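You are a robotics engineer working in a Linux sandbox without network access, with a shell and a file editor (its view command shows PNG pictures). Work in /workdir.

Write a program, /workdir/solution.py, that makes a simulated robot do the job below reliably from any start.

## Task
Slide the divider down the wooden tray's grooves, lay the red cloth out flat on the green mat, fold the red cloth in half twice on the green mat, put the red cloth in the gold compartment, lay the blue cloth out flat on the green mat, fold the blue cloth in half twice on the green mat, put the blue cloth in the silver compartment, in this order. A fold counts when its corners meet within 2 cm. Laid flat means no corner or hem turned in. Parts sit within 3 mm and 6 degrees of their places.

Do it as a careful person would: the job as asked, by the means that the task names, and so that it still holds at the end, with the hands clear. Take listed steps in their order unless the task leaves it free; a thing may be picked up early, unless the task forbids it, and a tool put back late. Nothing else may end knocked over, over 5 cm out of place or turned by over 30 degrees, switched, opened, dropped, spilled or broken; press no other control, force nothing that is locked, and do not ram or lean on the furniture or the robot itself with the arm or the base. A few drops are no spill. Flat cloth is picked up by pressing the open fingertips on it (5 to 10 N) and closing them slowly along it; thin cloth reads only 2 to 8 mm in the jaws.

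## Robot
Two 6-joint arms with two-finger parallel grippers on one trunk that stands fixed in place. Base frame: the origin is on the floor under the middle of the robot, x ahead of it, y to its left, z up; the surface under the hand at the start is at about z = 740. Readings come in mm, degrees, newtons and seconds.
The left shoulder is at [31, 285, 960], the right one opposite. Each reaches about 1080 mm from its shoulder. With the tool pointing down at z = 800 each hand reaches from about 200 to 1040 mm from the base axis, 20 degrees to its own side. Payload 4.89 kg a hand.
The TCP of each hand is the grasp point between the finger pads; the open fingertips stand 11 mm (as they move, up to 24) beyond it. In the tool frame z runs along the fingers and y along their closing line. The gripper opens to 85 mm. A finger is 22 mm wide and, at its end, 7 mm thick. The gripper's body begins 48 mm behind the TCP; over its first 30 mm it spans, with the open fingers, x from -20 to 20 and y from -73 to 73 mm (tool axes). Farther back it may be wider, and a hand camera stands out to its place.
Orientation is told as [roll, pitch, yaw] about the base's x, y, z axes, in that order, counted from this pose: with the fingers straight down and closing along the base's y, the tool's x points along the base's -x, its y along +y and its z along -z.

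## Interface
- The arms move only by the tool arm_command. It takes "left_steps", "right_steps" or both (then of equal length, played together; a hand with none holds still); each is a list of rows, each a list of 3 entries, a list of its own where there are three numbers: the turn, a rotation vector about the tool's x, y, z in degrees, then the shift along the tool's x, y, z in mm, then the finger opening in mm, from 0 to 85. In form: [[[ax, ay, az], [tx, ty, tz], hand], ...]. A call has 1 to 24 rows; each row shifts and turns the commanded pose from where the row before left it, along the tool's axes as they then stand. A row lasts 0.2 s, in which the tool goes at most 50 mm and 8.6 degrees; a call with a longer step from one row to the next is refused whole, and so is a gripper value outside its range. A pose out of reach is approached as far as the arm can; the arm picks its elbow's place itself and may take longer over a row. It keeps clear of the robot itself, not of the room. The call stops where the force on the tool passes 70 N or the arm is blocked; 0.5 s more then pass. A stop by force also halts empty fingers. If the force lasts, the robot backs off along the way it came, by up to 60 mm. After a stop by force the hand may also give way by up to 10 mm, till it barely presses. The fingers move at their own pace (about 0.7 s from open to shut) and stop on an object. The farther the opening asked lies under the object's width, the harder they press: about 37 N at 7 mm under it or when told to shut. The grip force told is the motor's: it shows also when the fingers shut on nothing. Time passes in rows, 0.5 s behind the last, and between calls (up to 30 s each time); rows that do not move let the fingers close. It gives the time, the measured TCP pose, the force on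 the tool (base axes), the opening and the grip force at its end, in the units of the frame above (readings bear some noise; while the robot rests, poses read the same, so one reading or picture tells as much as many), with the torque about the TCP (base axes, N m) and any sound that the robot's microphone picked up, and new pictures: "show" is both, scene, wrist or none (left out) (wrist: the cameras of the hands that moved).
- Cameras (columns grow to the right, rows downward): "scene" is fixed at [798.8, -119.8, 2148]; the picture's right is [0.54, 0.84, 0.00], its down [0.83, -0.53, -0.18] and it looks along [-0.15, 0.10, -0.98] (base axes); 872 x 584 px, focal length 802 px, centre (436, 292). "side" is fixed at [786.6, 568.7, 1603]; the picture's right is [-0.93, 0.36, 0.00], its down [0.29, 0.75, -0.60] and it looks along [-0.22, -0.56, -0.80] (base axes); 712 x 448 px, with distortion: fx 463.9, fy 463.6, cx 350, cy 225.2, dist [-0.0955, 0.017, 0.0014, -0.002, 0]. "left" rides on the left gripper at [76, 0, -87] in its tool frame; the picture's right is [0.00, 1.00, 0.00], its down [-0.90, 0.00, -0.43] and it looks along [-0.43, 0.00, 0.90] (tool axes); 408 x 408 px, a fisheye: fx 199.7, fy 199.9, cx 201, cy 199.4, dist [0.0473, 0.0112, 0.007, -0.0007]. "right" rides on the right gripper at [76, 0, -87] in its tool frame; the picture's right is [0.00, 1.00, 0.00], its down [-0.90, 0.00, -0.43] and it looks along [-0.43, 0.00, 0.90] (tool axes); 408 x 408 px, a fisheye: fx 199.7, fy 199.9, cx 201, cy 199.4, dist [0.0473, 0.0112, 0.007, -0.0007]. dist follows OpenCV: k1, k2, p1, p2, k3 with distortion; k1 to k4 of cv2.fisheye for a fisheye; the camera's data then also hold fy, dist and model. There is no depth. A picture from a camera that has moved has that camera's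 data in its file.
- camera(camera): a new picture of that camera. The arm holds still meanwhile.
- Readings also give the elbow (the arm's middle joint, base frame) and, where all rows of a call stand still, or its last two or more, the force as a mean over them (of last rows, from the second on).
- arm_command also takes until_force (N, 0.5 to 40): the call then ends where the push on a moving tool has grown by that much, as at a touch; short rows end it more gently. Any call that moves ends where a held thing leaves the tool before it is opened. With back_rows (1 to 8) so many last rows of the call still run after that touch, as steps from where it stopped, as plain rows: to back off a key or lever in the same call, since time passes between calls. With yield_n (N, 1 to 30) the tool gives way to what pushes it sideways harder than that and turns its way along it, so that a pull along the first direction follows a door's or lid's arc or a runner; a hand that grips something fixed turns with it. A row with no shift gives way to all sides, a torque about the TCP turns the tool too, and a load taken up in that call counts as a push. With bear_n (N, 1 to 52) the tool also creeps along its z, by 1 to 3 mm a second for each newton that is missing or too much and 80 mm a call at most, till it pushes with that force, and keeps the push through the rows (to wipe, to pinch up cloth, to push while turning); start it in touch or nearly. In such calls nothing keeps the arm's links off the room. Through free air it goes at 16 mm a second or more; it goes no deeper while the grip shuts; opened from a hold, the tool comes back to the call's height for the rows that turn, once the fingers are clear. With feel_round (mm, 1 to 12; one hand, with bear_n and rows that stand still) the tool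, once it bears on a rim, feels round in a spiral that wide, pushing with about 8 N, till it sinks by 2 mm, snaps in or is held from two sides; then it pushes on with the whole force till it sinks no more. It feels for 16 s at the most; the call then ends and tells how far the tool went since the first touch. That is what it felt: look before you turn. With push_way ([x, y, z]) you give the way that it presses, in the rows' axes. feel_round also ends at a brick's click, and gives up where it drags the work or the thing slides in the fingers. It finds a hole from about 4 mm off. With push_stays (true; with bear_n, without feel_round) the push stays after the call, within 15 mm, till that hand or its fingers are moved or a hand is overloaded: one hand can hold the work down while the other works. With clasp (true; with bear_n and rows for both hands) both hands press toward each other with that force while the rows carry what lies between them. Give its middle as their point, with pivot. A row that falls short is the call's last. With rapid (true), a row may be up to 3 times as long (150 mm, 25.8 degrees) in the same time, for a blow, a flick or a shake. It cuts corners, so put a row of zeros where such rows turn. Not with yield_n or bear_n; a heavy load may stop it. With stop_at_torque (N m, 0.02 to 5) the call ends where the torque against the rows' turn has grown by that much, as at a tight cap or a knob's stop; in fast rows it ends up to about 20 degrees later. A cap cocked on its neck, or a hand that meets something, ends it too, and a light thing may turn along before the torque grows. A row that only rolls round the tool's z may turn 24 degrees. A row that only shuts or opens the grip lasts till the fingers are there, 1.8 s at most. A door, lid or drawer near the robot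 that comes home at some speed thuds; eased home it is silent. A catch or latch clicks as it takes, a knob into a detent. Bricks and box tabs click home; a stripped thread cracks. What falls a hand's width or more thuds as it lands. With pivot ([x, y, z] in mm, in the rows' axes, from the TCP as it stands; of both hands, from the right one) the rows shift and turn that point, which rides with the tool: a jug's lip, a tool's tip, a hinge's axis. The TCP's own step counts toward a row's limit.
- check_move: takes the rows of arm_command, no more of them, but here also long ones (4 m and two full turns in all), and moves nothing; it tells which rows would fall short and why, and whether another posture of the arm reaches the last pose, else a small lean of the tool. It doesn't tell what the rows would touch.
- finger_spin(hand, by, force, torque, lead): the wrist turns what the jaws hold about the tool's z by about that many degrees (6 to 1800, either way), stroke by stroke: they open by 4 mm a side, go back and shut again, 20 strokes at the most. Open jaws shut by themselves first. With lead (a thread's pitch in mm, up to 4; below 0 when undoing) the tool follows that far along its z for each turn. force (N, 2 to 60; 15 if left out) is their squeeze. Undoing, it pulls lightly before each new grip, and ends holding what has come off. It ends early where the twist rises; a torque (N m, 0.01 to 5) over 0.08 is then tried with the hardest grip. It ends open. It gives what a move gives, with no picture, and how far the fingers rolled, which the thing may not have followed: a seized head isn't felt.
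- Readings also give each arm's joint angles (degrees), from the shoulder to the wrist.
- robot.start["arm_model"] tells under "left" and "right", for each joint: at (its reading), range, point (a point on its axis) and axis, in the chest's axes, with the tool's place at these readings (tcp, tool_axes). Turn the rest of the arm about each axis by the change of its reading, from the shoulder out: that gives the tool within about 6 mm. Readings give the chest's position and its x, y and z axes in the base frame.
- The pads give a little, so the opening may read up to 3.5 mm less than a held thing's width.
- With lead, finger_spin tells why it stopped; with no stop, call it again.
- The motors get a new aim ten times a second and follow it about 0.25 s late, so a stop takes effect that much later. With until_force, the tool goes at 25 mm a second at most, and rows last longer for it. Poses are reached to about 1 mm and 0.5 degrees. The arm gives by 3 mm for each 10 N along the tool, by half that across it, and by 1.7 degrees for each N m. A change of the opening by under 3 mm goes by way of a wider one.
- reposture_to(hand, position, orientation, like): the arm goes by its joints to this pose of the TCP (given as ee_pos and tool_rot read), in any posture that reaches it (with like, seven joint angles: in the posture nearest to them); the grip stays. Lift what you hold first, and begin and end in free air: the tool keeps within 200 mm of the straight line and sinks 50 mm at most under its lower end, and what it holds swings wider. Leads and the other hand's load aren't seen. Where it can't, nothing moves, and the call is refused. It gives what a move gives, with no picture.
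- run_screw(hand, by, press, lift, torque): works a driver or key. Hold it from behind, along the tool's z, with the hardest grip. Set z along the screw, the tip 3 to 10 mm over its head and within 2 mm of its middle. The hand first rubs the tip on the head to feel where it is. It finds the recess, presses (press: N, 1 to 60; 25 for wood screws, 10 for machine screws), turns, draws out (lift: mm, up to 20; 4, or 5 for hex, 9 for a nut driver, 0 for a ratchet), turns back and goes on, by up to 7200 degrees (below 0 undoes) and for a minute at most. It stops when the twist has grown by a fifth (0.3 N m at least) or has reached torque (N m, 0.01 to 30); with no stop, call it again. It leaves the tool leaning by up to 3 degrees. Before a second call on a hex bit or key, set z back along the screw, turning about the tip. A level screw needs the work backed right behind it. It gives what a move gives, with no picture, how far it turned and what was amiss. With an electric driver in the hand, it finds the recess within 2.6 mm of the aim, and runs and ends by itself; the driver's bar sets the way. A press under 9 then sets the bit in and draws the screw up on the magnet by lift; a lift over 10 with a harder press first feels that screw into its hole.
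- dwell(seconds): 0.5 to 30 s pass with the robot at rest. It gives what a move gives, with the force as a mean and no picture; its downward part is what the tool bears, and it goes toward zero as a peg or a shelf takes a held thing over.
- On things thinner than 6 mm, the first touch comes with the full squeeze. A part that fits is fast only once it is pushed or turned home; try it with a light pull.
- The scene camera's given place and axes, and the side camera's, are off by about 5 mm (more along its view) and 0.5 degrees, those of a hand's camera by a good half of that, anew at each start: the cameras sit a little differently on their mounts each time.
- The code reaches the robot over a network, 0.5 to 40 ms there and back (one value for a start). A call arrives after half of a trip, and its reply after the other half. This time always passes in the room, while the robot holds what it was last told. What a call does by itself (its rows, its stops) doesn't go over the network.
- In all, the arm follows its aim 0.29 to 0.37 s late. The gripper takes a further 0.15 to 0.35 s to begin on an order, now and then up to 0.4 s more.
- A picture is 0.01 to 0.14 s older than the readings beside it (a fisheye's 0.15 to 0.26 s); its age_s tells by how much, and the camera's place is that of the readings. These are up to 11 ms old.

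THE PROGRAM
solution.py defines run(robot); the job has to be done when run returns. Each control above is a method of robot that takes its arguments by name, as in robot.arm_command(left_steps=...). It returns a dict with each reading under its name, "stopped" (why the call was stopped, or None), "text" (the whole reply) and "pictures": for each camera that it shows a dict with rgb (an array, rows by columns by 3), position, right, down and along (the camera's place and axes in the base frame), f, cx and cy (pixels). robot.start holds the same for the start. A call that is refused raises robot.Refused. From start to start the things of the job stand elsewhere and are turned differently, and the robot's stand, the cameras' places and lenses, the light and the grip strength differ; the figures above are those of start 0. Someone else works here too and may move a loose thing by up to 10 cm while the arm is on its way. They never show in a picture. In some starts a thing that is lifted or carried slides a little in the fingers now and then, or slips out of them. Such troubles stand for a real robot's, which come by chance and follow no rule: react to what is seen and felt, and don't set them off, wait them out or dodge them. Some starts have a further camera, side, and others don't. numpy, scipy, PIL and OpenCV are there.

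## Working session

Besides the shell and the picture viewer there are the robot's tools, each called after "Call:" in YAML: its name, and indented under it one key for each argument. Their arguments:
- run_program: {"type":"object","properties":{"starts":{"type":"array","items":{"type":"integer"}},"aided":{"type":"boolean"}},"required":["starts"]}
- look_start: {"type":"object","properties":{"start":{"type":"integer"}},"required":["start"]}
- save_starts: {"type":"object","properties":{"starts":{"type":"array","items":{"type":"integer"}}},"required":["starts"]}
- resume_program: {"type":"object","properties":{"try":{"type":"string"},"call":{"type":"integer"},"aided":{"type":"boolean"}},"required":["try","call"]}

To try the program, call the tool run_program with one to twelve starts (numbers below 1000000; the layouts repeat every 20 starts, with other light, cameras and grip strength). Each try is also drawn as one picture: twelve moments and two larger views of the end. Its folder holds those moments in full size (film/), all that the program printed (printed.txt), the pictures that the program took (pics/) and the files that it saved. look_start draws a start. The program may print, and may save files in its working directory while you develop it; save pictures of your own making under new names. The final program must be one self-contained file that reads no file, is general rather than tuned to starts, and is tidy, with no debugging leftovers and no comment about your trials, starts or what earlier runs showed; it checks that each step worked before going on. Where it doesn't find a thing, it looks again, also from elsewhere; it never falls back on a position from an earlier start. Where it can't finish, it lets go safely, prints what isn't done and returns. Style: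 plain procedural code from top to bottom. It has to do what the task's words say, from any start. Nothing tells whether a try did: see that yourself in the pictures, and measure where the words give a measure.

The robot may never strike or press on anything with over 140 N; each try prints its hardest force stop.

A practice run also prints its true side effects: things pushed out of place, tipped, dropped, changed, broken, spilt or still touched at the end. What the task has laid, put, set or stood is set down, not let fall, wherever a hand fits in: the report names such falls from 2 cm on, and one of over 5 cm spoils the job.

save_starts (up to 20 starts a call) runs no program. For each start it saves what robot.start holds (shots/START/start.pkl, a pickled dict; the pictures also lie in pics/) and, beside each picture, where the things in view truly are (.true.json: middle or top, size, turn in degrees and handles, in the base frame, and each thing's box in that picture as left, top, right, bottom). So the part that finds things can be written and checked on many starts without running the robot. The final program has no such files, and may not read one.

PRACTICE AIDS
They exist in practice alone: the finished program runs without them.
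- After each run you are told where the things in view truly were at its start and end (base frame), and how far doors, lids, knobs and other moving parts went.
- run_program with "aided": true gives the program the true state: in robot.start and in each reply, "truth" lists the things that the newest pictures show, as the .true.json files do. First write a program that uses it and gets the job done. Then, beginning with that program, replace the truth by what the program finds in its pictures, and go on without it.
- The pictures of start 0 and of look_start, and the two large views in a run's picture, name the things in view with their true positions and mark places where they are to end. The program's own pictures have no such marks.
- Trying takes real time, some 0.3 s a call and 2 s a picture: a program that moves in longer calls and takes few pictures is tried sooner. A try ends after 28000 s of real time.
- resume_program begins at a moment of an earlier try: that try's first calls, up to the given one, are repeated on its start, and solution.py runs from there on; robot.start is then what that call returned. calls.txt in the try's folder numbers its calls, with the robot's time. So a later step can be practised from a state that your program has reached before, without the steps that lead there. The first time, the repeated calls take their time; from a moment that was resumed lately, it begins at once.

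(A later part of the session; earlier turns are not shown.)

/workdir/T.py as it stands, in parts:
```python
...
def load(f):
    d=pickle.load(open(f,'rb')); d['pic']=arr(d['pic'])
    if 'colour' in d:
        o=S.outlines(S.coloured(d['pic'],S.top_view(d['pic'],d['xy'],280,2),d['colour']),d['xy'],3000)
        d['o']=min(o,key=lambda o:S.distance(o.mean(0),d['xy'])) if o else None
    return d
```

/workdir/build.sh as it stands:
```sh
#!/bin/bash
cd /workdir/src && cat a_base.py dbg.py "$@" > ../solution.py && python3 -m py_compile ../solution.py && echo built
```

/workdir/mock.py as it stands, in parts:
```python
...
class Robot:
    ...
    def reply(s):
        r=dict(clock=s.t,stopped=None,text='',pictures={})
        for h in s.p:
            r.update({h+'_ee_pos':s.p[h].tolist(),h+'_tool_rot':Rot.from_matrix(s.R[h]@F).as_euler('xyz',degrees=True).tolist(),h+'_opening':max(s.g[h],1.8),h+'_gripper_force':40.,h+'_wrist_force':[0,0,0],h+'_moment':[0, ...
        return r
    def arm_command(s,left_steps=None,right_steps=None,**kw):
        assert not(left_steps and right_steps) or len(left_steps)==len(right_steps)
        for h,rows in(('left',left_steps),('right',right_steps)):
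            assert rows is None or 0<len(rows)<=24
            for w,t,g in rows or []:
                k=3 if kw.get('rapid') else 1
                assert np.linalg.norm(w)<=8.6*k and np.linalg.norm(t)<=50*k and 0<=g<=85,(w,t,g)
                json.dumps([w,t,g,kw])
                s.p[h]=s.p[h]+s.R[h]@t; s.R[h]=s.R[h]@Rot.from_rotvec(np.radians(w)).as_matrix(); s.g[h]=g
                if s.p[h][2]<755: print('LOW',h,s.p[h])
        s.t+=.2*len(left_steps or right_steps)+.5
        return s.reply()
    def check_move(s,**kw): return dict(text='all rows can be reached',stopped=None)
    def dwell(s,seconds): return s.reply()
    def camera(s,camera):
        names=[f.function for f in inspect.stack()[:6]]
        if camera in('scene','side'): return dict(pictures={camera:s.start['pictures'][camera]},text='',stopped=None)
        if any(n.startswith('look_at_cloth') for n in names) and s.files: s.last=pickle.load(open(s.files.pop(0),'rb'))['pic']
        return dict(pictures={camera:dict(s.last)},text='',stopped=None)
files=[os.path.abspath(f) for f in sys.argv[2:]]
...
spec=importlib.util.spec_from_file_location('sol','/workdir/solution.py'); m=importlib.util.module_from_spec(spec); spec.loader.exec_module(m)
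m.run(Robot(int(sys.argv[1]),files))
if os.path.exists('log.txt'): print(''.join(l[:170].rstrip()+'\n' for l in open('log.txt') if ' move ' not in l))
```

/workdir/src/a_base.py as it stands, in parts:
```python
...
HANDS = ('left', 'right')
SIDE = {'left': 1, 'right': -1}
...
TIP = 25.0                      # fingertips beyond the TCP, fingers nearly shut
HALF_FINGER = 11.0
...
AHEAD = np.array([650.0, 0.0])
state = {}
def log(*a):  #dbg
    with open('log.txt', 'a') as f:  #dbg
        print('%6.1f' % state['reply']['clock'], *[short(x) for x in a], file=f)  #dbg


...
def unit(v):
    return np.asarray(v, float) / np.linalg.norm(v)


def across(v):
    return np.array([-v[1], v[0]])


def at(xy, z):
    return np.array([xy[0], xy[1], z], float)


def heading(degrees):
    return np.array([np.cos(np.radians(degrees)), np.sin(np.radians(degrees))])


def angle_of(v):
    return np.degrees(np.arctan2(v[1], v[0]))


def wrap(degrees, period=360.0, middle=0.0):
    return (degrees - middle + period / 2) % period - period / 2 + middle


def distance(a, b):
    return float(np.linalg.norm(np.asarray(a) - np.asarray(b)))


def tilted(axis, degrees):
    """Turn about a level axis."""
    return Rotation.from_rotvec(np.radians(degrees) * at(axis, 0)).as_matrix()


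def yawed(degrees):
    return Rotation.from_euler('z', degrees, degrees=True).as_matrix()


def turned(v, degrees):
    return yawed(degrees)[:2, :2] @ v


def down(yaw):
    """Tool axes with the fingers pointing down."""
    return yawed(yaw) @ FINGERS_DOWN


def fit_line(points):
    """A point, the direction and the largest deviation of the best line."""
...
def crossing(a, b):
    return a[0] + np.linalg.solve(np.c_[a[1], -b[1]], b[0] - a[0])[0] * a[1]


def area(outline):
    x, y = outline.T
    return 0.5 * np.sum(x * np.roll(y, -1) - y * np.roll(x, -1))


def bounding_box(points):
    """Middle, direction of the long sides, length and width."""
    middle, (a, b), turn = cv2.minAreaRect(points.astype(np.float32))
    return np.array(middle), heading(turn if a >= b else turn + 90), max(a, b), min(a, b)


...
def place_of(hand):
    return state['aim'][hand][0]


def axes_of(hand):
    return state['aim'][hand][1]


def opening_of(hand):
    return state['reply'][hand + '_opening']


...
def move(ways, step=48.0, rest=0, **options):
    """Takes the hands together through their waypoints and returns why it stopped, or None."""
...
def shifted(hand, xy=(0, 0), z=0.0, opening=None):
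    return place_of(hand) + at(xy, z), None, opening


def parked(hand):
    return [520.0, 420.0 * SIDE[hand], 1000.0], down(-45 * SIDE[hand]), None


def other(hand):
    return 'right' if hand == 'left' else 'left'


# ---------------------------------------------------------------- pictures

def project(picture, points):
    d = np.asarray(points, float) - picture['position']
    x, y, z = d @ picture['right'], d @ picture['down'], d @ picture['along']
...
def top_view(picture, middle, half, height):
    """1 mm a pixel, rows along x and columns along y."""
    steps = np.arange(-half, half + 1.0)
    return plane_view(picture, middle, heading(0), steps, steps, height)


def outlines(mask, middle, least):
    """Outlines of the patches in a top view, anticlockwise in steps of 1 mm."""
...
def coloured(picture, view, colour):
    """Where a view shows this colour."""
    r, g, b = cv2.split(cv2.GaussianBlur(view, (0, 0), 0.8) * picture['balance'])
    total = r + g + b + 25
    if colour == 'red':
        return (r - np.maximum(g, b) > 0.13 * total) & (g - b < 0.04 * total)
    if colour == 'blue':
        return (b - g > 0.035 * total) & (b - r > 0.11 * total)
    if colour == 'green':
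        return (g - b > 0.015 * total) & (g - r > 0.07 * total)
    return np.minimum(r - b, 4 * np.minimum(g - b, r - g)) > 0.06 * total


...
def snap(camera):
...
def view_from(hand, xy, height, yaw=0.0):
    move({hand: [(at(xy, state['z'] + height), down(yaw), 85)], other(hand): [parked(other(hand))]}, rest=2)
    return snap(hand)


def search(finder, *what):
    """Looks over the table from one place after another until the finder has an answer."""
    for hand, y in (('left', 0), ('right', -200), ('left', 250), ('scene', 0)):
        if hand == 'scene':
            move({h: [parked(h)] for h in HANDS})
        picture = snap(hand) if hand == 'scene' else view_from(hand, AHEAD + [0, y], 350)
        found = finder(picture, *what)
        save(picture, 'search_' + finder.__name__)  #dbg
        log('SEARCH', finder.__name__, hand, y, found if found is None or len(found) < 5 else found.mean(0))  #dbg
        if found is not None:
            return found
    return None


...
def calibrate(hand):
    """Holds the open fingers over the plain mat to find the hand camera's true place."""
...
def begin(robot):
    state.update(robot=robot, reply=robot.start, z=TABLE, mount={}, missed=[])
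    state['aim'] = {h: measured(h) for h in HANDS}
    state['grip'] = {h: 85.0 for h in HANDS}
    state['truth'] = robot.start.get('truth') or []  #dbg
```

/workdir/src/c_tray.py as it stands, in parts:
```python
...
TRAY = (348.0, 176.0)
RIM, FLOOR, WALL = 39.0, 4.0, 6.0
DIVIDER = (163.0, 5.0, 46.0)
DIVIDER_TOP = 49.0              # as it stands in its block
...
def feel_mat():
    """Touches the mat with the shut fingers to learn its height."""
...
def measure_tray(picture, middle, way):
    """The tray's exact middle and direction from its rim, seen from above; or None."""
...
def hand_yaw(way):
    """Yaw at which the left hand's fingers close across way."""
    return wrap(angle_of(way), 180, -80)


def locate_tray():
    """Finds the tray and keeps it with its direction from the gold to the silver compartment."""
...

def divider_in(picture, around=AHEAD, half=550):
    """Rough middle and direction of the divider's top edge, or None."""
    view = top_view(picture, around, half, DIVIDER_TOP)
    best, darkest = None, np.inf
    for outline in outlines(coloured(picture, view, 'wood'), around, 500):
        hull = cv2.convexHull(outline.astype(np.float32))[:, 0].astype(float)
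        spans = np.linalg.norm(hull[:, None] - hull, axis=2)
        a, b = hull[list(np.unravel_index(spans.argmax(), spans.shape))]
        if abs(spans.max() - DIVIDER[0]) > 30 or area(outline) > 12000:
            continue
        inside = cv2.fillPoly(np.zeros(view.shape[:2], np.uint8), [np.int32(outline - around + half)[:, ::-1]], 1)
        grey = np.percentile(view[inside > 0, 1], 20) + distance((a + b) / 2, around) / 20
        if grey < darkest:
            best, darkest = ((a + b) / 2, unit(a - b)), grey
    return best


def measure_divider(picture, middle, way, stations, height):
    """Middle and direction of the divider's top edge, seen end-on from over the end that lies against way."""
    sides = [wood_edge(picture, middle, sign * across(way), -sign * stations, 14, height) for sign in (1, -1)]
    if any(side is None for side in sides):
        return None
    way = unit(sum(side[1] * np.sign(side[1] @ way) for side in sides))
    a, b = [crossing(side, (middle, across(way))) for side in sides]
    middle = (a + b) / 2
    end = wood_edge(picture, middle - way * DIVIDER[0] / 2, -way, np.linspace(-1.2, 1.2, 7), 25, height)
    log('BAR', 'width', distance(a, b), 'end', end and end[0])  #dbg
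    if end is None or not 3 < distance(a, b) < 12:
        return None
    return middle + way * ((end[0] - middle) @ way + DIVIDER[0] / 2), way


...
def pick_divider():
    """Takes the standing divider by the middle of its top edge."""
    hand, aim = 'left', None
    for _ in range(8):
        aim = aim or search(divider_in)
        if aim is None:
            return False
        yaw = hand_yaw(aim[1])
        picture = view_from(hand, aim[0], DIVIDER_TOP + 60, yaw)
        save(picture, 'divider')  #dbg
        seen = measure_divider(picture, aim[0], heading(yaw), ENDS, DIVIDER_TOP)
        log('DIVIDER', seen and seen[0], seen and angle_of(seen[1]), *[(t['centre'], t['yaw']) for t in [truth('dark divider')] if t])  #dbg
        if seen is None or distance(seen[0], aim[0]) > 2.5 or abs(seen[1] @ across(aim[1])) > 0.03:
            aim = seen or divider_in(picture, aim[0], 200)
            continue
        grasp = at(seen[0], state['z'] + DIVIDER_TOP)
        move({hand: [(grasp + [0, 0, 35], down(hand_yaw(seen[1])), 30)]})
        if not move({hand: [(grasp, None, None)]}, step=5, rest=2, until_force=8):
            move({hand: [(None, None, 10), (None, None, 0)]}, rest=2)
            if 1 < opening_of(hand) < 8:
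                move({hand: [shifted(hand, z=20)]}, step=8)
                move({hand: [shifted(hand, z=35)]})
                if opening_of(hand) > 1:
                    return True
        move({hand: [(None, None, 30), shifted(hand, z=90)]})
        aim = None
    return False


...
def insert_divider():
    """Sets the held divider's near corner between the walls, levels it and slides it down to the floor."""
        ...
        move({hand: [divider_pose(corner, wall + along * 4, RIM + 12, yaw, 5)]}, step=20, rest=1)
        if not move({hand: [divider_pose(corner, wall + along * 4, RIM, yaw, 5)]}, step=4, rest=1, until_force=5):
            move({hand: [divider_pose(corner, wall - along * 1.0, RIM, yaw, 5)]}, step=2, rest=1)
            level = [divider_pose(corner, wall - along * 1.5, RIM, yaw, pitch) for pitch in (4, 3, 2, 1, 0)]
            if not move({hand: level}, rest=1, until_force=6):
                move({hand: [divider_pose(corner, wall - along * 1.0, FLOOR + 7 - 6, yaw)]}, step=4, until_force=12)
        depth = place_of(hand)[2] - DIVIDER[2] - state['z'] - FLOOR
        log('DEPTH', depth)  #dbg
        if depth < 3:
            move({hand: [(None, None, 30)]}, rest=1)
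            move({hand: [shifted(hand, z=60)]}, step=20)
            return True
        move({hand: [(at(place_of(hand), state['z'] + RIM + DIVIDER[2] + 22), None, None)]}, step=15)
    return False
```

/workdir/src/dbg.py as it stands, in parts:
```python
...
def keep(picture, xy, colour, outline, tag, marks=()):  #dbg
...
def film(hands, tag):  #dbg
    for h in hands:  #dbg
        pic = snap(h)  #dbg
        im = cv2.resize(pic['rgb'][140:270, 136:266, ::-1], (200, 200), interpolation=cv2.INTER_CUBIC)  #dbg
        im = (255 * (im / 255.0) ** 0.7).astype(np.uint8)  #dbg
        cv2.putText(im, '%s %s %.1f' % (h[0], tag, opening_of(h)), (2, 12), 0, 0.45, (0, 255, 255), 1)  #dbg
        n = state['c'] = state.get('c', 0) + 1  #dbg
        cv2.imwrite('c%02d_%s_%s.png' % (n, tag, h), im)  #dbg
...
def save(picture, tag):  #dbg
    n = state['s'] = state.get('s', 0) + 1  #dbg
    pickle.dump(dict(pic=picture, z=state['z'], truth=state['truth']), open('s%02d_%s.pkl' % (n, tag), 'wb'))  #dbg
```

```bash
cd /workdir/src; python3 - <<'E'
s=open('a_base.py').read()
s=s.replace("""        return (r - np.maximum(g, b) > 0.13 * total) & (g - b < 0.04 * total)""","""        return (r - np.maximum(g, b) > 0.13 * total) & (g - b < 0.25 * (r - g))""")
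s=s.replace("""    return np.minimum(r - b, 4 * np.minimum(g - b, r - g)) > 0.06 * total""","""    return (r - b > np.maximum(0.06 * total, 11)) & (g - b > 0.25 * (r - g)) & (r - g > 0.015 * total)""")
s=s.replace("view_from(hand, AHEAD + [0, y], 350)","view_from(hand, AHEAD + [45, y], 350)")
open('a_base.py','w').write(s)
s=open('c_tray.py').read()
a=s.index("def divider_in("); b=s.index("def measure_divider(")
s=s[:a]+'''def divider_in(picture):
    """Rough middle and direction of the divider's top edge: the slim piece of wood nearest to the mat."""
    found = []
    wood = coloured(picture, top_view(picture, state['mat'], 480, DIVIDER_TOP), 'wood')
    for outline in outlines(wood, state['mat'], 500):
        hull = cv2.convexHull(outline.astype(np.float32))[:, 0].astype(float)
        spans = np.linalg.norm(hull[:, None] - hull, axis=2)
        a, b = hull[list(np.unravel_index(spans.argmax(), spans.shape))]
        if abs(spans.max() - DIVIDER[0]) < 30 and bounding_box(outline)[3] < 90:
            found.append(((a + b) / 2, unit(a - b)))
    found = [bar for bar in found if distance(bar[0], state['mat']) < 420]
    return min(found, key=lambda bar: distance(bar[0], state['mat']), default=None)


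'''+s[b:]
s=s.replace("aim = seen or divider_in(picture, aim[0], 200)","aim = seen or divider_in(picture)")
s=s.replace("""        if seen is None or distance(seen[0], aim[0]) > 2.5 or abs(seen[1] @ across(aim[1])) > 0.03:""","""        if seen is None or distance(seen[0], aim[0]) > 4 or abs(seen[1] @ across(aim[1])) > 0.03:""")
s=s.replace("if depth < 3:","if depth < 8:")
s+='''

def divider_seated():
    """Checks that the divider stands across the tray's middle, and presses it home."""
    hand = 'left'
    middle, way = state['tray']
    yaw = hand_yaw(across(way))
    picture = view_from(hand, middle, 120, yaw)
    save(picture, 'seated')  #dbg
    state['tray'] = middle, way = measure_tray(picture, middle, way) or state['tray']
    bar = measure_divider(picture, middle, heading(yaw), np.arange(-62.0, 62), FLOOR + DIVIDER[2])
    if bar is None or abs((bar[0] - middle) @ way) > 3 or abs(bar[1] @ way) > 0.04:
        return False
    top = state['z'] + FLOOR + DIVIDER[2] + TIP
    move({hand: [(at(middle, top + 14), down(yaw + 90), 0)]}, rest=1)
    touched = move({hand: [(at(middle, top - 9), None, None)]}, step=3, until_force=12)
    proud = place_of(hand)[2] - top
    log('PROUD', touched is not None, proud)  #dbg
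    move({hand: [shifted(hand, z=60)]})
    return bool(touched) and proud < 2.5


def fit_divider():
    for _ in range(3):
        if pick_divider() and insert_divider() and divider_seated():
            return True
        let_go()
    return False
'''
open('c_tray.py','w').write(s)

s=open('a_base.py').read()
s=s.replace("""

# ---------------------------------------------------------------- pictures
""","""

def let_go():
    \"\"\"Sets down whatever the hands hold, opens them and takes them clear.\"\"\"
    holding = [h for h in HANDS if state['grip'][h] == 0 and opening_of(h) > 0.8]
    if holding:
        move({h: [(at(place_of(h), state['z'] + TIP + 15), None, None)] for h in holding}, step=5, until_force=5)
        move({h: [(None, None, 20)] for h in holding}, rest=1)
    move({h: [(at(place_of(h), max(place_of(h)[2], state['z'] + 200)), None, None), parked(h)] for h in HANDS})


# ---------------------------------------------------------------- pictures
""")
open('a_base.py','w').write(s)
E
cp b_cloth.py /tmp/b_cloth_old.py
cat > b_cloth.py <<'E'


# ---------------------------------------------------------------- seeing cloth

CLOTH = 254.0                   # side of a cloth
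PINCH = 28.0                    # opening from which a ridge is gathered
MAT_HALF = 175.0


def cloth_in(picture, colour):
    patches = outlines(coloured(picture, top_view(picture, AHEAD, 550, 15), colour), AHEAD, 5000)
    return min((patch.mean(0) for patch in patches), key=lambda xy: distance(xy, state['mat']), default=None)


def look_at_cloth(colour, xy, height=195.0, thickness=2.0, tag=''):
    """The outline of the cloth round xy, or None."""
    picture = view_from('left' if xy[1] > 150 else 'right', xy + [55, 0], height)
    patches = outlines(coloured(picture, top_view(picture, xy, 280, thickness), colour), xy, 5000)
    outline = min(patches, key=lambda patch: distance(patch.mean(0), xy), default=None)
    keep(picture, xy, colour, outline, tag)  #dbg
    return outline


def find_cloth(colour, tag=''):
    """The cloth's outline, on the mat or wherever else it lies; or None."""
    outline = look_at_cloth(colour, state['mat'], tag=tag)
    if outline is None or distance(outline.mean(0), state['mat']) > 120:
        rough = search(cloth_in, colour)
        outline = None if rough is None else look_at_cloth(colour, rough, 160, tag='pile')
    return outline


def straight_run(outline, start, sign):
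    """Index of the point up to which the outline runs straight on from a corner."""
    count = len(outline)
    length = 12
    while length < min(300, count // 2):
        part = outline[(start + sign * np.arange(3, length + 4)) % count]
        if np.abs((part - part[0]) @ across(unit(part[-1] - part[0]))).max() > 2.5 + 0.025 * length:
            break
        length += 4
    part = outline[(start + sign * np.arange(3, length)) % count]
    aside = across(unit(part[max(5, len(part) - 25)] - part[0]))
    reach = (part - part[0]) @ unit(part[-1] - part[0]) - 3 * np.abs((part - part[0]) @ aside)
    return (start + sign * (3 + np.argmax(reach))) % count


def find_corners(outline):
    """The outline's corners; the lower the doubt, the more one looks like a corner of the cloth itself."""
    count = len(outline)
    before, after = outline - np.roll(outline, 12, 0), np.roll(outline, -12, 0) - outline
    bend = wrap(angle_of(after.T) - angle_of(before.T))
    corners = []
    for i in range(count):
        if bend[i] < min(40, bend.max()) or bend[i] < bend[np.arange(i - 10, i + 11) % count].max():
            continue
        a = fit_line(outline[np.arange(i - 26, i - 3) % count])
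        b = fit_line(outline[np.arange(i + 4, i + 27) % count])
        inner = 180 - wrap(angle_of(b[1]) - angle_of(a[1]))
        tip = crossing(a, b) if 35 < inner < 145 else outline[i]
        blunt = distance(tip, outline[i])
        tip = tip if blunt <= 5 else outline[i]
        ends = [outline[straight_run(outline, i, sign)] for sign in (-1, 1)]
        shortest = min(distance(end, tip) for end in ends)
        doubt = (abs(inner - 90) / 12 + max(0, blunt - 2) / 1.5 + max(0, a[2] + b[2] - 1.2)
                 - min(shortest, 100) / 50)
        corners.append(dict(index=i, tip=tip, ends=ends, ways=[-a[1], b[1]], into=unit(b[1] - a[1]), doubt=doubt))
    return corners


def four_corners(outline):
    """Corners of a roughly four-sided outline, anticlockwise, and how far each side strays from straight."""
    middle, way, _, _ = bounding_box(outline)
    ends = [np.argmax((outline - middle) @ turned(way, 45 + 90 * k)) for k in range(4)]
    sides = [np.roll(outline, -a, 0)[:(b - a) % len(outline) + 1] for a, b in zip(ends, ends[1:] + ends[:1])]
    if min(len(side) for side in sides) < 50:
        return outline[ends], np.full(4, 99.0)
    lines = [fit_line(side[6:-6]) for side in sides]
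    corners = np.array([crossing(lines[k - 1], lines[k]) for k in range(4)])
    return corners, np.array([line[2] for line in lines])


def side_middles(corners):
    return (corners + np.roll(corners, -1, 0)) / 2


def measures(outline):
    """Width and length of a four-sided outline, its worst flaw and how far it is out of square, all in mm."""
    corners, strays = four_corners(outline)
    middles = side_middles(corners)
    width, length = sorted([distance(middles[0], middles[2]), distance(middles[1], middles[3])])
    blunt = [np.linalg.norm(outline - corner, axis=1).min() - 3 for corner in corners]
    askew = abs(distance(corners[0], corners[2]) - distance(corners[1], corners[3]))
    log('MEASURES', width, length, 'stray', strays, 'blunt', np.array(blunt) + 3, 'askew', askew)  #dbg
    return width, length, max(*strays, *blunt), askew


def is_flat(outline, leeway=0.0):
    width, _, flaw, askew = measures(outline)
    on_mat = np.abs(outline - state['mat']).max() < MAT_HALF
    return on_mat and flaw + max(0, CLOTH - 4 - width) < 5.5 + leeway and askew < 18


def is_halved(outline):
    width, length, flaw, askew = measures(outline)
    return 116 < width < 132 and 243 < length < 264 and flaw < 7 and askew < 14


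def is_quartered(outline):
    width, length, flaw, askew = measures(outline)
    return 108 < width and length < 138 and flaw < 9 and askew < 16


# ---------------------------------------------------------------- gripping cloth

def tip_pose(xy, height, axes, opening):
    """Waypoint with the fingertips this high over the mat."""
    return at(xy, state['z'] + height) - axes[:, 2] * TIP, axes, opening


def tip_of(hand):
    return (place_of(hand) + axes_of(hand)[:, 2] * TIP)[:2]


def bear(hands, force):
    return move({h: [(None, None, None)] * 2 for h in hands}, bear_n=force)


def lift_off(hands):
    move({h: [shifted(h, z=15), shifted(h, z=100)] for h in hands})


def touch(spots, opening, force):
    """Sets the fingertips down on spots, given as {hand: (xy, axes)}, and presses. True once they all bear."""
    if move({h: [tip_pose(xy - axes[:2, 2] * 60, 110, axes, opening)] for h, (xy, axes) in spots.items()}):
        return False
    if not move({h: [tip_pose(xy, height, axes, opening) for height in (45, 12, 4)] for h, (xy, axes) in spots.items()}):
        for _ in range(4):
            bear(spots, force)
            if min(state['reply'][h + '_wrist_force'][2] for h in spots) > 0.5 * force:
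                return True
    lift_off(spots)
    return False


def holds(hands):
    return all(opening_of(h) > 0.8 for h in hands)


def pinch(spots, opening, force=7, pinned=None):
    """Gathers a ridge of cloth between the fingers. With pinned, the finger on that side stays where it is."""
    if not touch(spots, opening, force):
        state['missed'] += [xy for xy, _ in spots.values()]
        log('PINCH', 'no touch')  #dbg
        return False
    stages = np.linspace(opening, 0, int(opening // 5) + 1)[1:]
    ways = {h: [] for h in spots}
    for h, way in ways.items():
        for stage in stages:
            if pinned is not None:
                way.append(shifted(h, pinned * (opening - stage) / 2))
            way.append((None, None, stage))
        way.append((None, None, 0))
    move(ways, bear_n=force)
    if max(opening_of(h) for h in spots) > 3.2:
        move({h: [shifted(h, z=3)] for h in spots}, rest=3)
        weak = [h for h in spots if opening_of(h) > 3.2 and state['reply'][h + '_gripper_force'] < 14]  #dbg
        if weak: move({h: [(None, None, 3.1), (None, None, 0)] for h in weak}, rest=2); log('REGRIP', [(opening_of(h), state['reply'][h + '_gripper_force']) for h in weak])  #dbg
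    log('PINCH', [opening_of(h) for h in spots])  #dbg
    if holds(spots):
        return True
    state['missed'] += [spots[h][0] for h in spots if not holds([h])]
    move({h: [(None, None, stage) for stage in (opening / 2, opening)] for h in spots}, bear_n=3)
    lift_off(spots)
    return False


def iron_out(hands, outward, opening, pull=0.0):
    """Lets go of a ridge by smoothing it down toward the hem, then draws the cloth on by pull."""
    bear(hands, 4)
    ways = {h: [shifted(h, outward * stage / 2, opening=stage) for stage in np.linspace(0, opening, 7)[1:]]
            + [shifted(h, outward * (opening / 2 + pull))] for h in hands}
    move(ways, step=7, rest=1, bear_n=4)
    lift_off(hands)


def misses_near(xy):
    return sum(distance(xy, spot) < 40 for spot in state['missed'])


def left_first(a, b):
    return (a, b) if a[1] > b[1] else (b, a)


def side_by_side(a, b, leans=None, tilt=0.0):
    """Spots for both hands, closing across the line from b to a and leaning apart where they are close."""
    along = unit(a - b)
    if leans is None:
        leans = [np.clip((135 - distance(a, b)) / 4, 0, 18)] * 2
    turn = angle_of(along) - 90
    return {h: (xy, tilted(along, tilt) @ tilted(across(along), lean * SIDE[h]) @ down(turn - 90 * SIDE[h]))
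            for h, xy, lean in zip(HANDS, (a, b), leans)}, turn


def carry(spots, stations, **options):
    """Moves both hands as a pair. A station is: middle, height, turn of the pair, span, tilt."""
    first_turn = angle_of(spots['left'][0] - spots['right'][0]) - 90
    ways = {h: [] for h in HANDS}
    for middle, height, turn, span, tilt in stations:
        along = heading(90 + turn)
        for h in HANDS:
            axes = tilted(along, tilt) @ yawed(turn - first_turn) @ spots[h][1]
            ways[h].append(tip_pose(middle + SIDE[h] * along * span / 2, height, axes, None))
    return move(ways, **options)


# ---------------------------------------------------------------- laying flat

def room_at(xy):
    """Distance from the tray's walls and its divider."""
    middle, way = state['tray']
    x, y = np.abs([(xy - middle) @ way, (xy - middle) @ across(way)])
    beyond = np.array([x, y]) - np.array(TRAY) / 2
    return np.linalg.norm(np.maximum(beyond, 0)) if beyond.max() > 0 else min(x, -beyond.max() - WALL)


def best_grip(outline, corners):
    """Where one hand should take the cloth, and the way into the cloth from there."""
    middle = outline.mean(0)
    grips = [(c['tip'] + c['into'] * (24 + 10 * min(misses_near(c['tip']), 3)), c['into'],
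              c['doubt'] - distance(c['tip'], middle) / 60 + 2 * misses_near(c['tip'])) for c in corners]
    grips += [(middle + (point - middle) * share, unit(middle - point), 9 + share + 2 * misses_near(point))
              for point in outline[::25] for share in (0.2, 0.6)]
    return min(grips, key=lambda grip: grip[2] + 5 * max(0, 50 - room_at(grip[0])))[:2]


def shake_out(xy, into):
    """Hangs the cloth from one point, shakes it and draws it out across the mat."""
    hand = 'left' if xy[1] > state['mat'][1] else 'right'
    misses = misses_near(xy)
    yaw = wrap(angle_of(into) + 90 * (1 + misses % 2), 180, -30 * SIDE[hand])
    opening = PINCH + 4 + (8 * min(misses, 3) if room_at(xy) > 70 else 0)
    move({hand: [tip_pose(xy, 140, down(yaw), opening)], other(hand): [parked(other(hand))]})
    if not pinch({hand: (xy, down(yaw))}, opening):
        return
    way = unit([1, SIDE[hand]])
    turn = wrap(angle_of(-way) - angle_of(into))
    if abs(yaw + turn + 30 * SIDE[hand]) > 130:
        turn -= 180 * np.sign(turn)
    start, end = state['mat'] - way * 205, state['mat'] + way * 160
    axes = down(yaw + turn)
    move({hand: [tip_pose(xy, 140, down(yaw), 0), tip_pose(xy, 300, down(yaw), 0),
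                 tip_pose((xy + start) / 2, 370, down(yaw + turn / 2), 0), tip_pose(start, 370, axes, 0)]})
    if holds([hand]):
        move({hand: [shifted(hand, z=40), shifted(hand, z=-30)] * 2 + [shifted(hand)]}, step=150, rapid=True)
        move({hand: [tip_pose(start + way * 40, 320, axes, 0), tip_pose(end - way * 30, 26, axes, 0),
                     tip_pose(end, 8, axes, 0)]}, step=40)
    if holds([hand]):
        iron_out([hand], way * 0, opening + 6)
    else:
        move({hand: [shifted(hand, z=60, opening=PINCH)]})
    state['missed'] = []


def best_hem(outline, corners):
    """The most promising piece of hem for two hands: its ends, the way into the cloth, and whether it is whole."""
    best, best_score = None, 0
    for corner in corners:
        for k in (0, 1):
            ends = [(corner['ends'][k], None)]
            ends += [(c['tip'], c) for c in corners if c is not corner and c['doubt'] < 2.5
                     and (c['index'] - corner['index']) * (2 * k - 1) % len(outline) < 1.2 * CLOTH]
            for end, second in ends:
                length = distance(end, corner['tip'])
                if corner['doubt'] > 1.5 or not 105 < length < 1.05 * CLOTH:
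                    continue
                along = unit(end - corner['tip'])
                turn = abs(wrap(angle_of(along) - 90, 180))
                if along @ corner['ways'][k] < 0.8 or (second and -along @ second['ways'][1 - k] < 0.8):
                    continue
                if turn > 72 or min(room_at(end), room_at(corner['tip'])) < 30:
                    continue
                whole = second is not None and length > 0.85 * CLOTH
                score = (length / 60 - corner['doubt'] + 3 * whole - max(0, turn - 55) / 20
                         + (0.5 - second['doubt'] if second else 0)
                         - 3.5 * (misses_near(end) + misses_near(corner['tip'])))
                if score > best_score:
                    inward = across(along) * (2 * k - 1)
                    best, best_score = (corner['tip'], end if second else end - along * 6, inward, whole), score
    return best


def lay_by_hem(a, b, inward, whole):
    """Hangs the cloth from a hem with both hands and draws it down onto the mat. Returns the way it was drawn."""
    a, b = left_first(a, b)
    along = unit(a - b)
    opening = PINCH + 7 * min(2, misses_near(a) + misses_near(b))
    inset = inward * (8 + opening / 2)
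    spots, turn = side_by_side(a + inset - along * 14, b + inset + along * 14)
    if not pinch(spots, opening):
        return None
    middle, span = (a + b) / 2 + inset, distance(a, b) - 29
    way = -turned(inward, -turn)
    hang = CLOTH - opening - 8
    end = state['mat'] + way * (CLOTH / 2 - opening - 8)
    start = end - way * (hang + 85)
    top = hang + (25 if whole else 75)
    carry(spots, [(middle, 40, turn, span, 0), (middle, 110, turn, span, 0),
                  ((middle + start) / 2, top, turn / 2, span, 0), (start, top, 0, span, 0)], rest=2)
    if distance(a, b) < CLOTH - 8 and holds(HANDS):
        carry(spots, [(start, top, 0, 1.25 * CLOTH, 0)], until_force=3)
        span = distance(tip_of('left'), tip_of('right')) - 4
        log('SPAN', span, 'from', distance(a, b) - 29)  #dbg
    carry(spots, [(start, hang + 18, 0, span, 0), (start + way * 45, hang - 5, 0, span, 0),
                  (end - way * 20, 45, 0, span, 0), (end + way * 8, 24, 0, span, 0)], step=35, rest=1)
    carry(spots, [(end - way * 8, 6, 0, span, 0)], step=10)
    iron_out(HANDS, way, opening, 26)
    state['missed'] = []
    return way


def smooth(outline, drawn):
    """Presses on the two corners that trailed and draws the cloth back, which rolls out the other hem."""
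    corners, strays = four_corners(outline)
    k = np.argmin(side_middles(corners) @ drawn)
    a, b = corners[k], corners[(k + 1) % 4]
    inward = across(unit(b - a))
    length = min(45, MAT_HALF - 8 - max(abs(corner[0] - state['mat'][0]) for corner in (a, b)))
    if area(outline) < 0.85 * CLOTH**2 or strays[[k - 1, k, k - 3]].max() > 8 or length < 20:
        return False
    log('SMOOTH', length)  #dbg
    a, b = left_first(a, b)
    along = unit(a - b)
    spots, _ = side_by_side(a + inward * 9 - along * 11, b + inward * 9 + along * 11)
    if touch(spots, 4, 5):
        move({h: [shifted(h, -inward * length + along * SIDE[h] * 1.5)] for h in HANDS}, step=8, rest=1, bear_n=5)
        lift_off(HANDS)
    return True


def lay_flat(colour):
    """Works the cloth until it lies flat on the mat; returns its outline, or None."""
    drawn = None
    state['missed'] = []
    for attempt in range(24):
        outline = find_cloth(colour, tag='it%d' % attempt)
        if outline is None or is_flat(outline, min(attempt / 5, 2.5)):
            return outline
        if drawn is not None and smooth(outline, drawn):
            drawn = None
            continue
        corners = find_corners(outline)
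        hem = best_hem(outline, corners) if distance(outline.mean(0), state['mat']) < 160 else None
        log('HEM', hem)  #dbg
        drawn = lay_by_hem(*hem) if hem else shake_out(*best_grip(outline, corners))
        budget()  #dbg
    return None


# ---------------------------------------------------------------- folding and putting away

def fold_over(spots, turn, opening, force, new_turn):
    """Lifts the cloth by the line between the hands so that both halves hang, and lays it down toward the robot."""
    if not pinch(spots, opening, force):
        return
    a, b = spots['left'][0], spots['right'][0]
    middle, span = (a + b) / 2, distance(a, b) - 1
    way = -heading(new_turn)
    hang = (CLOTH - opening) / 2
    end = state['mat'] + way * (CLOTH / 4 - opening / 2)
    start = end - way * (hang + 65)
    top = hang + 20
    carry(spots, [(middle, 40, turn, span, 0), (middle, top, turn, span, 0), (start, top, new_turn, span, 0)],
          step=35, rest=1)
    if new_turn == 0: film(HANDS, 'hung')  #dbg
    carry(spots, [(start + way * 35, hang - 3, new_turn, span, -8), (end - way * 30, 25, new_turn, span, -34),
                  (end, 11, new_turn, span, -38)], step=25, rest=1)
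    move({h: [(None, None, 14), (None, None, 14), shifted(h, way * 22, 8), shifted(h, way * 45, 40),
              shifted(h, way * 45, 110)] for h in HANDS})


def fold_once(outline):
    """Halves the cloth, leaving a narrow strip of the lower layer free for the next grip."""
    stagger = variant('stagger', 14, 17)
    middles = side_middles(four_corners(outline)[0])
    k = np.argmax(middles[:, 1])
    a, b = middles[k], middles[k - 2]
    along = unit(a - b)
    shift = -across(along) * stagger / 2
    spots, turn = side_by_side(a - along * 14 + shift, b + along * 14 + shift)
    fold_over(spots, turn, PINCH, 7, 45)


def fold_again(outline):
    """Halves it again: the left hand takes the lower layer by its free strip, the right hand the crease."""
    lean, inset = variant('hem', (0, -14), (6, -3), (11, 0))
    stagger = variant('stagger2', 4, 12, 20)
    opening = variant('opening2', 30, 38)
    middles = side_middles(four_corners(outline)[0])
    k = np.argmax(middles @ heading(45))
    along = unit(middles[k] - middles[k - 2])
    middle = (middles[k - 1] + middles[k - 3]) / 2 - across(along) * stagger / 2
    reach = (outline[np.abs((outline - middle) @ across(along)) < opening / 2 + 7] - middle) @ along
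    a = middle + along * (np.median(reach[reach > 0]) - inset - HALF_FINGER)
    b = middle + along * (np.median(reach[reach < 0]) + 2 + HALF_FINGER)
    spots, turn = side_by_side(a, b, (lean, 10 if lean < 5 else 8))
    fold_over(spots, turn, opening, 8, 0)


def compartment(side):
    """Middle of the gold (-1) or silver (1) compartment."""
    middle, way = state['tray']
    return middle + side * way * (TRAY[0] / 4 - 2)


def stow(outline, side):
    """Takes the packet by both ends of its crease and lays it in a compartment. False if it stays on the mat."""
    opening = variant('opening3', 26, 32)
    tilt = variant('tilt3', 0, -6)
    corners, _ = four_corners(outline)
    middles = side_middles(corners)
    k = np.argmin(middles[:, 0])
    inward = unit(middles[k - 2] - middles[k])
    depth = distance(middles[k], middles[k - 2])
    span = distance(middles[k - 1], middles[k - 3]) - 32
    middle = middles[k] + inward * (opening / 2 - 3)
    spots, turn = side_by_side(middle + across(inward) * span / 2, middle - across(inward) * span / 2, (9, 12), tilt)
    if not pinch(spots, opening, 8, inward):
        return False
    film(HANDS, 'packet')  #dbg
    middle, hang = middle + inward * opening / 2, depth - opening + 3
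    top = hang + RIM + 35
    carry(spots, [(middle + inward * 15, 40, turn, span, 0), (middle + inward * 55, hang + 20, turn, span, 0),
                  (middle + inward * 55, top, turn, span, 0)], step=30, rest=1)
    film(HANDS, 'hung')  #dbg
    goal, turn = state['mat'], 0
    if holds(HANDS):
        goal, turn = compartment(side), wrap(angle_of(state['tray'][1]), 90)
    ahead = heading(turn)
    start, end = goal + ahead * 52, goal + ahead * (depth / 2 + 2 - hang)
    carry(spots, [(start, top, turn, span, -22 - tilt)], step=30, rest=2)
    save(snap('left'), 'over')  #dbg
    carry(spots, [(start, hang + 18, turn, span, -20 - tilt), (end + ahead * 8, 30, turn, span, -6 - tilt / 2),
                  (end, FLOOR + 9, turn, span, 0)], step=18, rest=2)
    move({h: [shifted(h, -ahead * stage / 2, opening=stage) for stage in (6, 12, 18)] + [(None, None, None)] * 3
          + [shifted(h, -ahead * 12, 8), shifted(h, -ahead * 22, 28), shifted(h, -ahead * 22, 120)] for h in HANDS})
    return True


def is_stowed(colour, side):
    goal = compartment(side)
    outline = look_at_cloth(colour, goal, 140, FLOOR + 8, tag='stowed')
    return outline is not None and is_quartered(outline) and distance(bounding_box(outline)[0], goal) < 25


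def pack(colour, side):
    """Lays a cloth flat, folds it twice and puts it away; starts afresh whenever a step has gone wrong."""
    for _ in range(6):
        outline = lay_flat(colour)
        if outline is None:
            return False
        for fold, before, after, thickness in ((fold_once, is_flat, is_halved, 3),
                                               (fold_again, is_halved, is_quartered, 8)):
            for _ in range(3):
                fold(outline)
                outline = look_at_cloth(colour, state['mat'], 195 if fold is fold_once else 140, thickness, tag=fold.__name__[5:])
                if outline is None or not before(outline):
                    break
            if outline is None or not after(outline):
                break
        else:
            side_view(colour)  #dbg
            for _ in range(3):
                if stow(outline, side):
                    if is_stowed(colour, side):
                        return True
                    break
                outline = look_at_cloth(colour, state['mat'], 140, 8, tag='again')
                if outline is None or not is_quartered(outline):
                    break
    return False
E
cat > z_run.py <<'E'


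def get_ready():
    """Finds the mat and the tray, and checks the hand cameras."""
    state['mat'] = search(mat_in)
    if state['mat'] is None:
        return False
    for hand in ('right', 'left'):
        calibrate(hand)
    feel_mat()
    return locate_tray()


def run(robot):
    begin(robot)
    steps = [('finding the mat and the tray', get_ready, ()),
             ('sliding the divider down its grooves', fit_divider, ()),
             ('folding the red cloth and putting it in the gold compartment', pack, ('red', -1)),
             ('folding the blue cloth and putting it in the silver compartment', pack, ('blue', 1))]
    try:
        while steps and steps[0][1](*steps[0][2]):
            steps.pop(0)
    except robot.Refused as refusal:
        print('The robot refused a move:', refusal)
    except Exception:  #dbg
        log(traceback.format_exc())  #dbg
    let_go()
    for name, _, _ in steps:
        print('Not done:', name)
E
cat >> dbg.py <<'E'
def variant(name, *choices):  #dbg
    if 'rng' not in state: state['rng'] = np.random.default_rng(int(abs(sum(state['robot'].start['left_ee_pos']) + sum(state['robot'].start['right_ee_pos'])) * 1000))  #dbg
    c = choices[state['rng'].integers(len(choices))]  #dbg
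    log('VARIANT', name, c)  #dbg
    return c  #dbg
def budget():  #dbg
    if state['reply']['clock'] > BUDGET: raise RuntimeError('budget')  #dbg
BUDGET = 750  #dbg
def side_view(colour):  #dbg
    move({'left': [(at(state['mat'] + [75, 85], state['z'] + 45), down(-135), 85)], 'right': [parked('right')]}, rest=1)  #dbg
    save(snap('left'), 'edge')  #dbg
    move({'left': [shifted('left', z=100)]})  #dbg
E
cd ..; ./build.sh c_tray.py b_cloth.py z_run.py
```

```text
built
```

```bash
cd /workdir; python3 - <<'E'
s=open('mock.py').read()
s=s.replace("h+'_wrist_force':[0,0,0]","h+'_wrist_force':[0,0,7]")
s=s.replace("""        s.t+=.2*len(left_steps or right_steps)+.5
        return s.reply()""","""        s.t+=.2*len(left_steps or right_steps)+.5
        names=[f.function for f in inspect.stack()[:4]]
        r=s.reply()
        if 'feel_mat' in names and 'until_force' in kw: s.p['left'][2]=763.5; r=s.reply(); r['stopped']='force'
        if kw.get('until_force')==12: s.p['left'][2]+=6; r=s.reply(); r['stopped']='force'
        return r""")
s=s.replace("if s.p[h][2]<755: print('LOW',h,s.p[h])","if s.p[h][2]<755 and 'until_force' not in kw: print('LOW',h,s.p[h])")
s=s.replace("""        return dict(pictures={camera:dict(s.last)}""","""        else:
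            for n,f in (('search','s01_search_mat_in'),('locate_tray','s03_tray'),('pick_divider','s07_divider'),('insert_divider','s08_hover'),('divider_seated','s09_final')):
                if n in names: s.last=pickle.load(open(f'/workdir/runs/011_start0/{f}.pkl','rb'))['pic']; break
        return dict(pictures={camera:dict(s.last)}""")
open('mock.py','w').write(s)
E
R=runs/010_start6; python3 mock.py 0 runs/010_start1/v03.pkl $R/v01.pkl $R/v03.pkl $R/v04.pkl $R/v05.pkl $R/v06.pkl $R/v07.pkl $R/v08.pkl $R/v09.pkl $R/v06.pkl $R/v07.pkl $R/v08.pkl $R/v09.pkl | head -90
```

```text
Not done: folding the red cloth and putting it in the gold compartment
Not done: folding the blue cloth and putting it in the silver compartment
   2.1 SEARCH mat_in left 0 [614.5, 13.0]
   5.0 MOUNT right [1.7, -0.7, -4.3]
   7.9 MOUNT left [1.7, -0.7, -4.3]
  13.1 MAT Z 740.6
  16.1 TRAY SCORE 0.9990000128746033
  16.1 SEARCH tray_in left 0 [[612.0, 334.0], [1.0, 0.0]]
  19.2 TRAY [612.8, 331.5] 0.113 [353.7, 178.8]
  19.2 LABELS [5.3, 4.1]
  22.3 SEARCH divider_in left 0 [[839.6, 49.4], [-0.563, -0.826]]
  26.2 DIVIDER None None [[853.0, 51.0, 767.0], -119.0]
  27.3 BAR width 4.9 end [892.3, 124.1]
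  27.3 DIVIDER [853.2, 52.6] -118.7 [[853.0, 51.0, 767.0], -119.0]
  36.7 TRAY [613.8, 330.2] -0.013 [354.7, 179.4]
  36.7 HELD 1.8 [[853.0, 51.0, 767.0], -119.0, 0] [[614.0, 330.0, 760.0], -90.0, 0]
  44.4 DEPTH 0.0
  47.5 BAR width 5.2 end [612.8, 420.4]
  52.5 PROUD True -3.0
  56.3 LOOK 1 it0 top 800.0
  59.2 SEARCH cloth_in left 0 [549.2, -295.0]
  62.1 LOOK 2 pile area 10108.9 box [114.0, 104.0] mid [640.2, -518.0] top 800.0
  62.1 MEASURES 95.4 110.1 stray [12.0, 1.5, 1.7, 1.1] blunt [16.7, 7.8, 3.5, 4.6] askew 25.5
  62.1 HEM None
  68.6 PINCH [1.8]
  84.7 LOOK 3 it1 top 800.0
  87.6 SEARCH cloth_in left 0 [549.2, -295.0]
  90.5 LOOK 4 pile area 9022.9 box [136.2, 115.7] mid [544.6, -296.5] top 800.0
  90.5 MEASURES 87.2 104.7 stray [99.0, 99.0, 99.0, 99.0] blunt [0.0, 0.0, 0.0, 0.0] askew 3.7
  90.5 HEM None
  96.8 PINCH [1.8]
 112.1 LOOK 5 it2 top 800.0
 115.0 SEARCH cloth_in left 0 [549.2, -295.0]
 117.9 LOOK 6 pile area 9020.0 box [136.6, 115.8] mid [545.2, -296.4] top 800.0
 117.9 MEASURES 87.9 104.2 stray [5.0, 1.4, 6.5, 20.6] blunt [1.1, 1.3, 8.3, 16.0] askew 22.8
 117.9 HEM None
 124.2 PINCH [1.8]
 139.5 LOOK 7 it3 top 800.0
 142.4 SEARCH cloth_in left 0 [549.2, -295.0]
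 145.3 LOOK 8 pile top 800.0
```

```bash
cd /workdir; python3 - <<'E'
s=open('src/b_cloth.py').read()
s=s.replace("""    patches = outlines(coloured(picture, top_view(picture, AHEAD, 550, 15), colour), AHEAD, 5000)
    return min((patch.mean(0) for patch in patches), key=lambda xy: distance(xy, state['mat']), default=None)
""","""    outline = nearest_patch(picture, colour, state['mat'], 550, 15, 440)
    return None if outline is None else outline.mean(0)
""")
s=s.replace("""def cloth_in(""","""def nearest_patch(picture, colour, xy, half, height, within):
    patches = outlines(coloured(picture, top_view(picture, xy, half, height), colour), xy, 5000)
    patches = [patch for patch in patches if distance(patch.mean(0), xy) < within]
    return min(patches, key=lambda patch: distance(patch.mean(0), xy), default=None)


def cloth_in(""")
s=s.replace("""    patches = outlines(coloured(picture, top_view(picture, xy, 280, thickness), colour), xy, 5000)
    outline = min(patches, key=lambda patch: distance(patch.mean(0), xy), default=None)
""","""    outline = nearest_patch(picture, colour, xy, 280, thickness, 120)
""")
s=s.replace("""    if outline is None or distance(outline.mean(0), state['mat']) > 120:
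        rough = search(cloth_in, colour)
        outline = None if rough is None else look_at_cloth(colour, rough, 160, tag='pile')
    return outline
""","""    for _ in range(3):
        rough = search(cloth_in, colour) if outline is None else None
        if rough is None:
            break
        outline = look_at_cloth(colour, rough, 170, tag='pile')
    return outline
""")
open('src/b_cloth.py','w').write(s)
s=open('mock.py').read()
s=s.replace("m.run(Robot(","pk=m.pack; m.pack=lambda c,sd: pk(os.environ.get('COLOUR',c),sd)\nm.run(Robot(")
open('mock.py','w').write(s)
E
./build.sh c_tray.py b_cloth.py z_run.py; R=runs/010_start6; COLOUR=blue python3 mock.py 0 runs/010_start1/v03.pkl $R/v01.pkl $R/v03.pkl $R/v04.pkl $R/v05.pkl $R/v06.pkl $R/v07.pkl $R/v08.pkl $R/v09.pkl $R/v06.pkl $R/v07.pkl $R/v08.pkl $R/v09.pkl | tail -n +19 | head -64 | cut -c1-150
```

```text
built
  52.5 PROUD True -3.0
  56.3 LOOK 1 it0 top 794.0
  59.2 SEARCH cloth_in left 0 [719.0, -299.4]
  62.1 LOOK 2 pile area 16621.8 box [155.7, 138.0] mid [716.5, -295.4] top 794.0
  62.1 MEASURES 118.7 147.0 stray [14.1, 6.4, 9.9, 6.6] blunt [2.0, 17.8, 6.7, 18.5] askew 38.1
  62.1 HEM None
  68.6 PINCH [1.8]
  83.9 LOOK 3 it1 area 38526.3 box [249.0, 209.6] mid [653.2, -8.8] top 794.0
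  83.9 MEASURES 178.9 223.2 stray [12.9, 6.3, 29.1, 7.2] blunt [5.0, 1.6, 33.3, 16.8] askew 66.6
  83.9 HEM [[548.9, 102.4], [546.7, -79.7], [1.0, -0.012], False]
  90.5 PINCH [1.8, 1.8]
  94.5 SPAN 313.5 from 153.1
 106.9 LOOK 4 it2 area 62787.8 box [261.0, 258.0] mid [594.5, -0.5] top 794.0
 106.9 MEASURES 248.0 254.6 stray [1.1, 10.2, 4.2, 2.4] blunt [4.0, 5.2, 12.4, 3.7] askew 23.1
 106.9 HEM [[712.4, -128.6], [723.5, 129.9], [-0.999, 0.043], True]
 113.5 PINCH [1.8, 1.8]
 129.0 LOOK 5 it3 area 64973.2 box [265.4, 261.5] mid [636.6, 22.5] top 794.0
 129.0 MEASURES 250.9 259.3 stray [1.7, 2.1, 3.8, 6.2] blunt [2.8, 2.1, 6.1, 4.3] askew 7.8
 129.0 SMOOTH 45
 140.0 LOOK 6 it4 area 66525.2 box [264.0, 263.1] mid [597.3, 24.1] top 794.0
 140.0 MEASURES 256.7 259.4 stray [1.5, 1.3, 3.1, 3.7] blunt [2.1, 1.8, 4.2, 4.3] askew 0.823
 140.0 VARIANT stagger 17
 146.6 PINCH [1.8, 1.8]
 158.6 LOOK 7 once area 33412.3 box [266.5, 130.8] mid [616.7, 15.5] top 794.0
 158.6 MEASURES 127.8 262.0 stray [1.5, 1.0, 1.8, 2.6] blunt [3.6, 0.2, 3.3, 4.8] askew 3.2
 158.6 MEASURES 127.8 262.0 stray [1.5, 1.0, 1.8, 2.6] blunt [3.6, 0.2, 3.3, 4.8] askew 3.2
 158.6 VARIANT hem [11, 0]
 158.6 VARIANT stagger2 20
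 158.6 VARIANT opening2 38
 165.6 PINCH [1.8, 1.8]
 176.2 LOOK 8 again area 17044.7 box [135.5, 132.2] mid [618.7, 9.0] top 794.0
 176.2 MEASURES 128.9 133.3 stray [4.3, 2.4, 5.7, 1.5] blunt [3.1, 4.7, 8.5, 1.2] askew 6.8
 176.2 MEASURES 128.9 133.3 stray [4.3, 2.4, 5.7, 1.5] blunt [3.1, 4.7, 8.5, 1.2] askew 6.8
 180.2 VARIANT opening3 26
 180.2 VARIANT tilt3 -6
 187.4 PINCH [1.8, 1.8]
 202.9 LOOK 9 stowed top 794.0
 205.8 LOOK 10 it0 area 66525.2 box [264.0, 263.1] mid [597.3, 24.1] top 794.0
 205.8 MEASURES 256.7 259.4 stray [1.5, 1.3, 3.1, 3.7] blunt [2.1, 1.8, 4.2, 4.3] askew 0.823
 205.8 VARIANT stagger 17
 212.4 PINCH [1.8, 1.8]
 224.4 LOOK 11 once area 33412.3 box [266.5, 130.8] mid [616.7, 15.5] top 794.0
 224.4 MEASURES 127.8 262.0 stray [1.5, 1.0, 1.8, 2.6] blunt [3.6, 0.2, 3.3, 4.8] askew 3.2
 224.4 MEASURES 127.8 262.0 stray [1.5, 1.0, 1.8, 2.6] blunt [3.6, 0.2, 3.3, 4.8] askew 3.2
 224.4 VARIANT hem [11, 0]
 224.4 VARIANT stagger2 20
 224.4 VARIANT opening2 38
 231.4 PINCH [1.8, 1.8]
 242.0 LOOK 12 again area 17044.7 box [135.5, 132.2] mid [618.7, 9.0] top 794.0
 242.0 MEASURES 128.9 133.3 stray [4.3, 2.4, 5.7, 1.5] blunt [3.1, 4.7, 8.5, 1.2] askew 6.8
 242.0 MEASURES 128.9 133.3 stray [4.3, 2.4, 5.7, 1.5] blunt [3.1, 4.7, 8.5, 1.2] askew 6.8
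 246.0 VARIANT opening3 32
 246.0 VARIANT tilt3 0
 253.6 PINCH [1.8, 1.8]
 268.7 LOOK 13 stowed top 794.0
 271.6 LOOK 14 it0 top 794.0
 274.5 SEARCH cloth_in left 0 [719.0, -299.4]
 277.4 LOOK 15 pile area 15170.3 box [140.2, 139.1] mid [722.1, -312.1] top 794.0
 277.4 MEASURES 122.0 131.5 stray [7.6, 4.6, 10.7, 19.3] blunt [8.6, 7.4, 10.2, 28.3] askew 45.4
 277.4 HEM None
 283.5 PINCH [1.8]
 299.2 LOOK 16 it1 top 794.0
 302.1 SEARCH cloth_in left 0 [719.0, -299.4]
 305.0 LOOK 17 pile area 15170.3 box [140.2, 139.1] mid [722.1, -312.1] top 794.0
```

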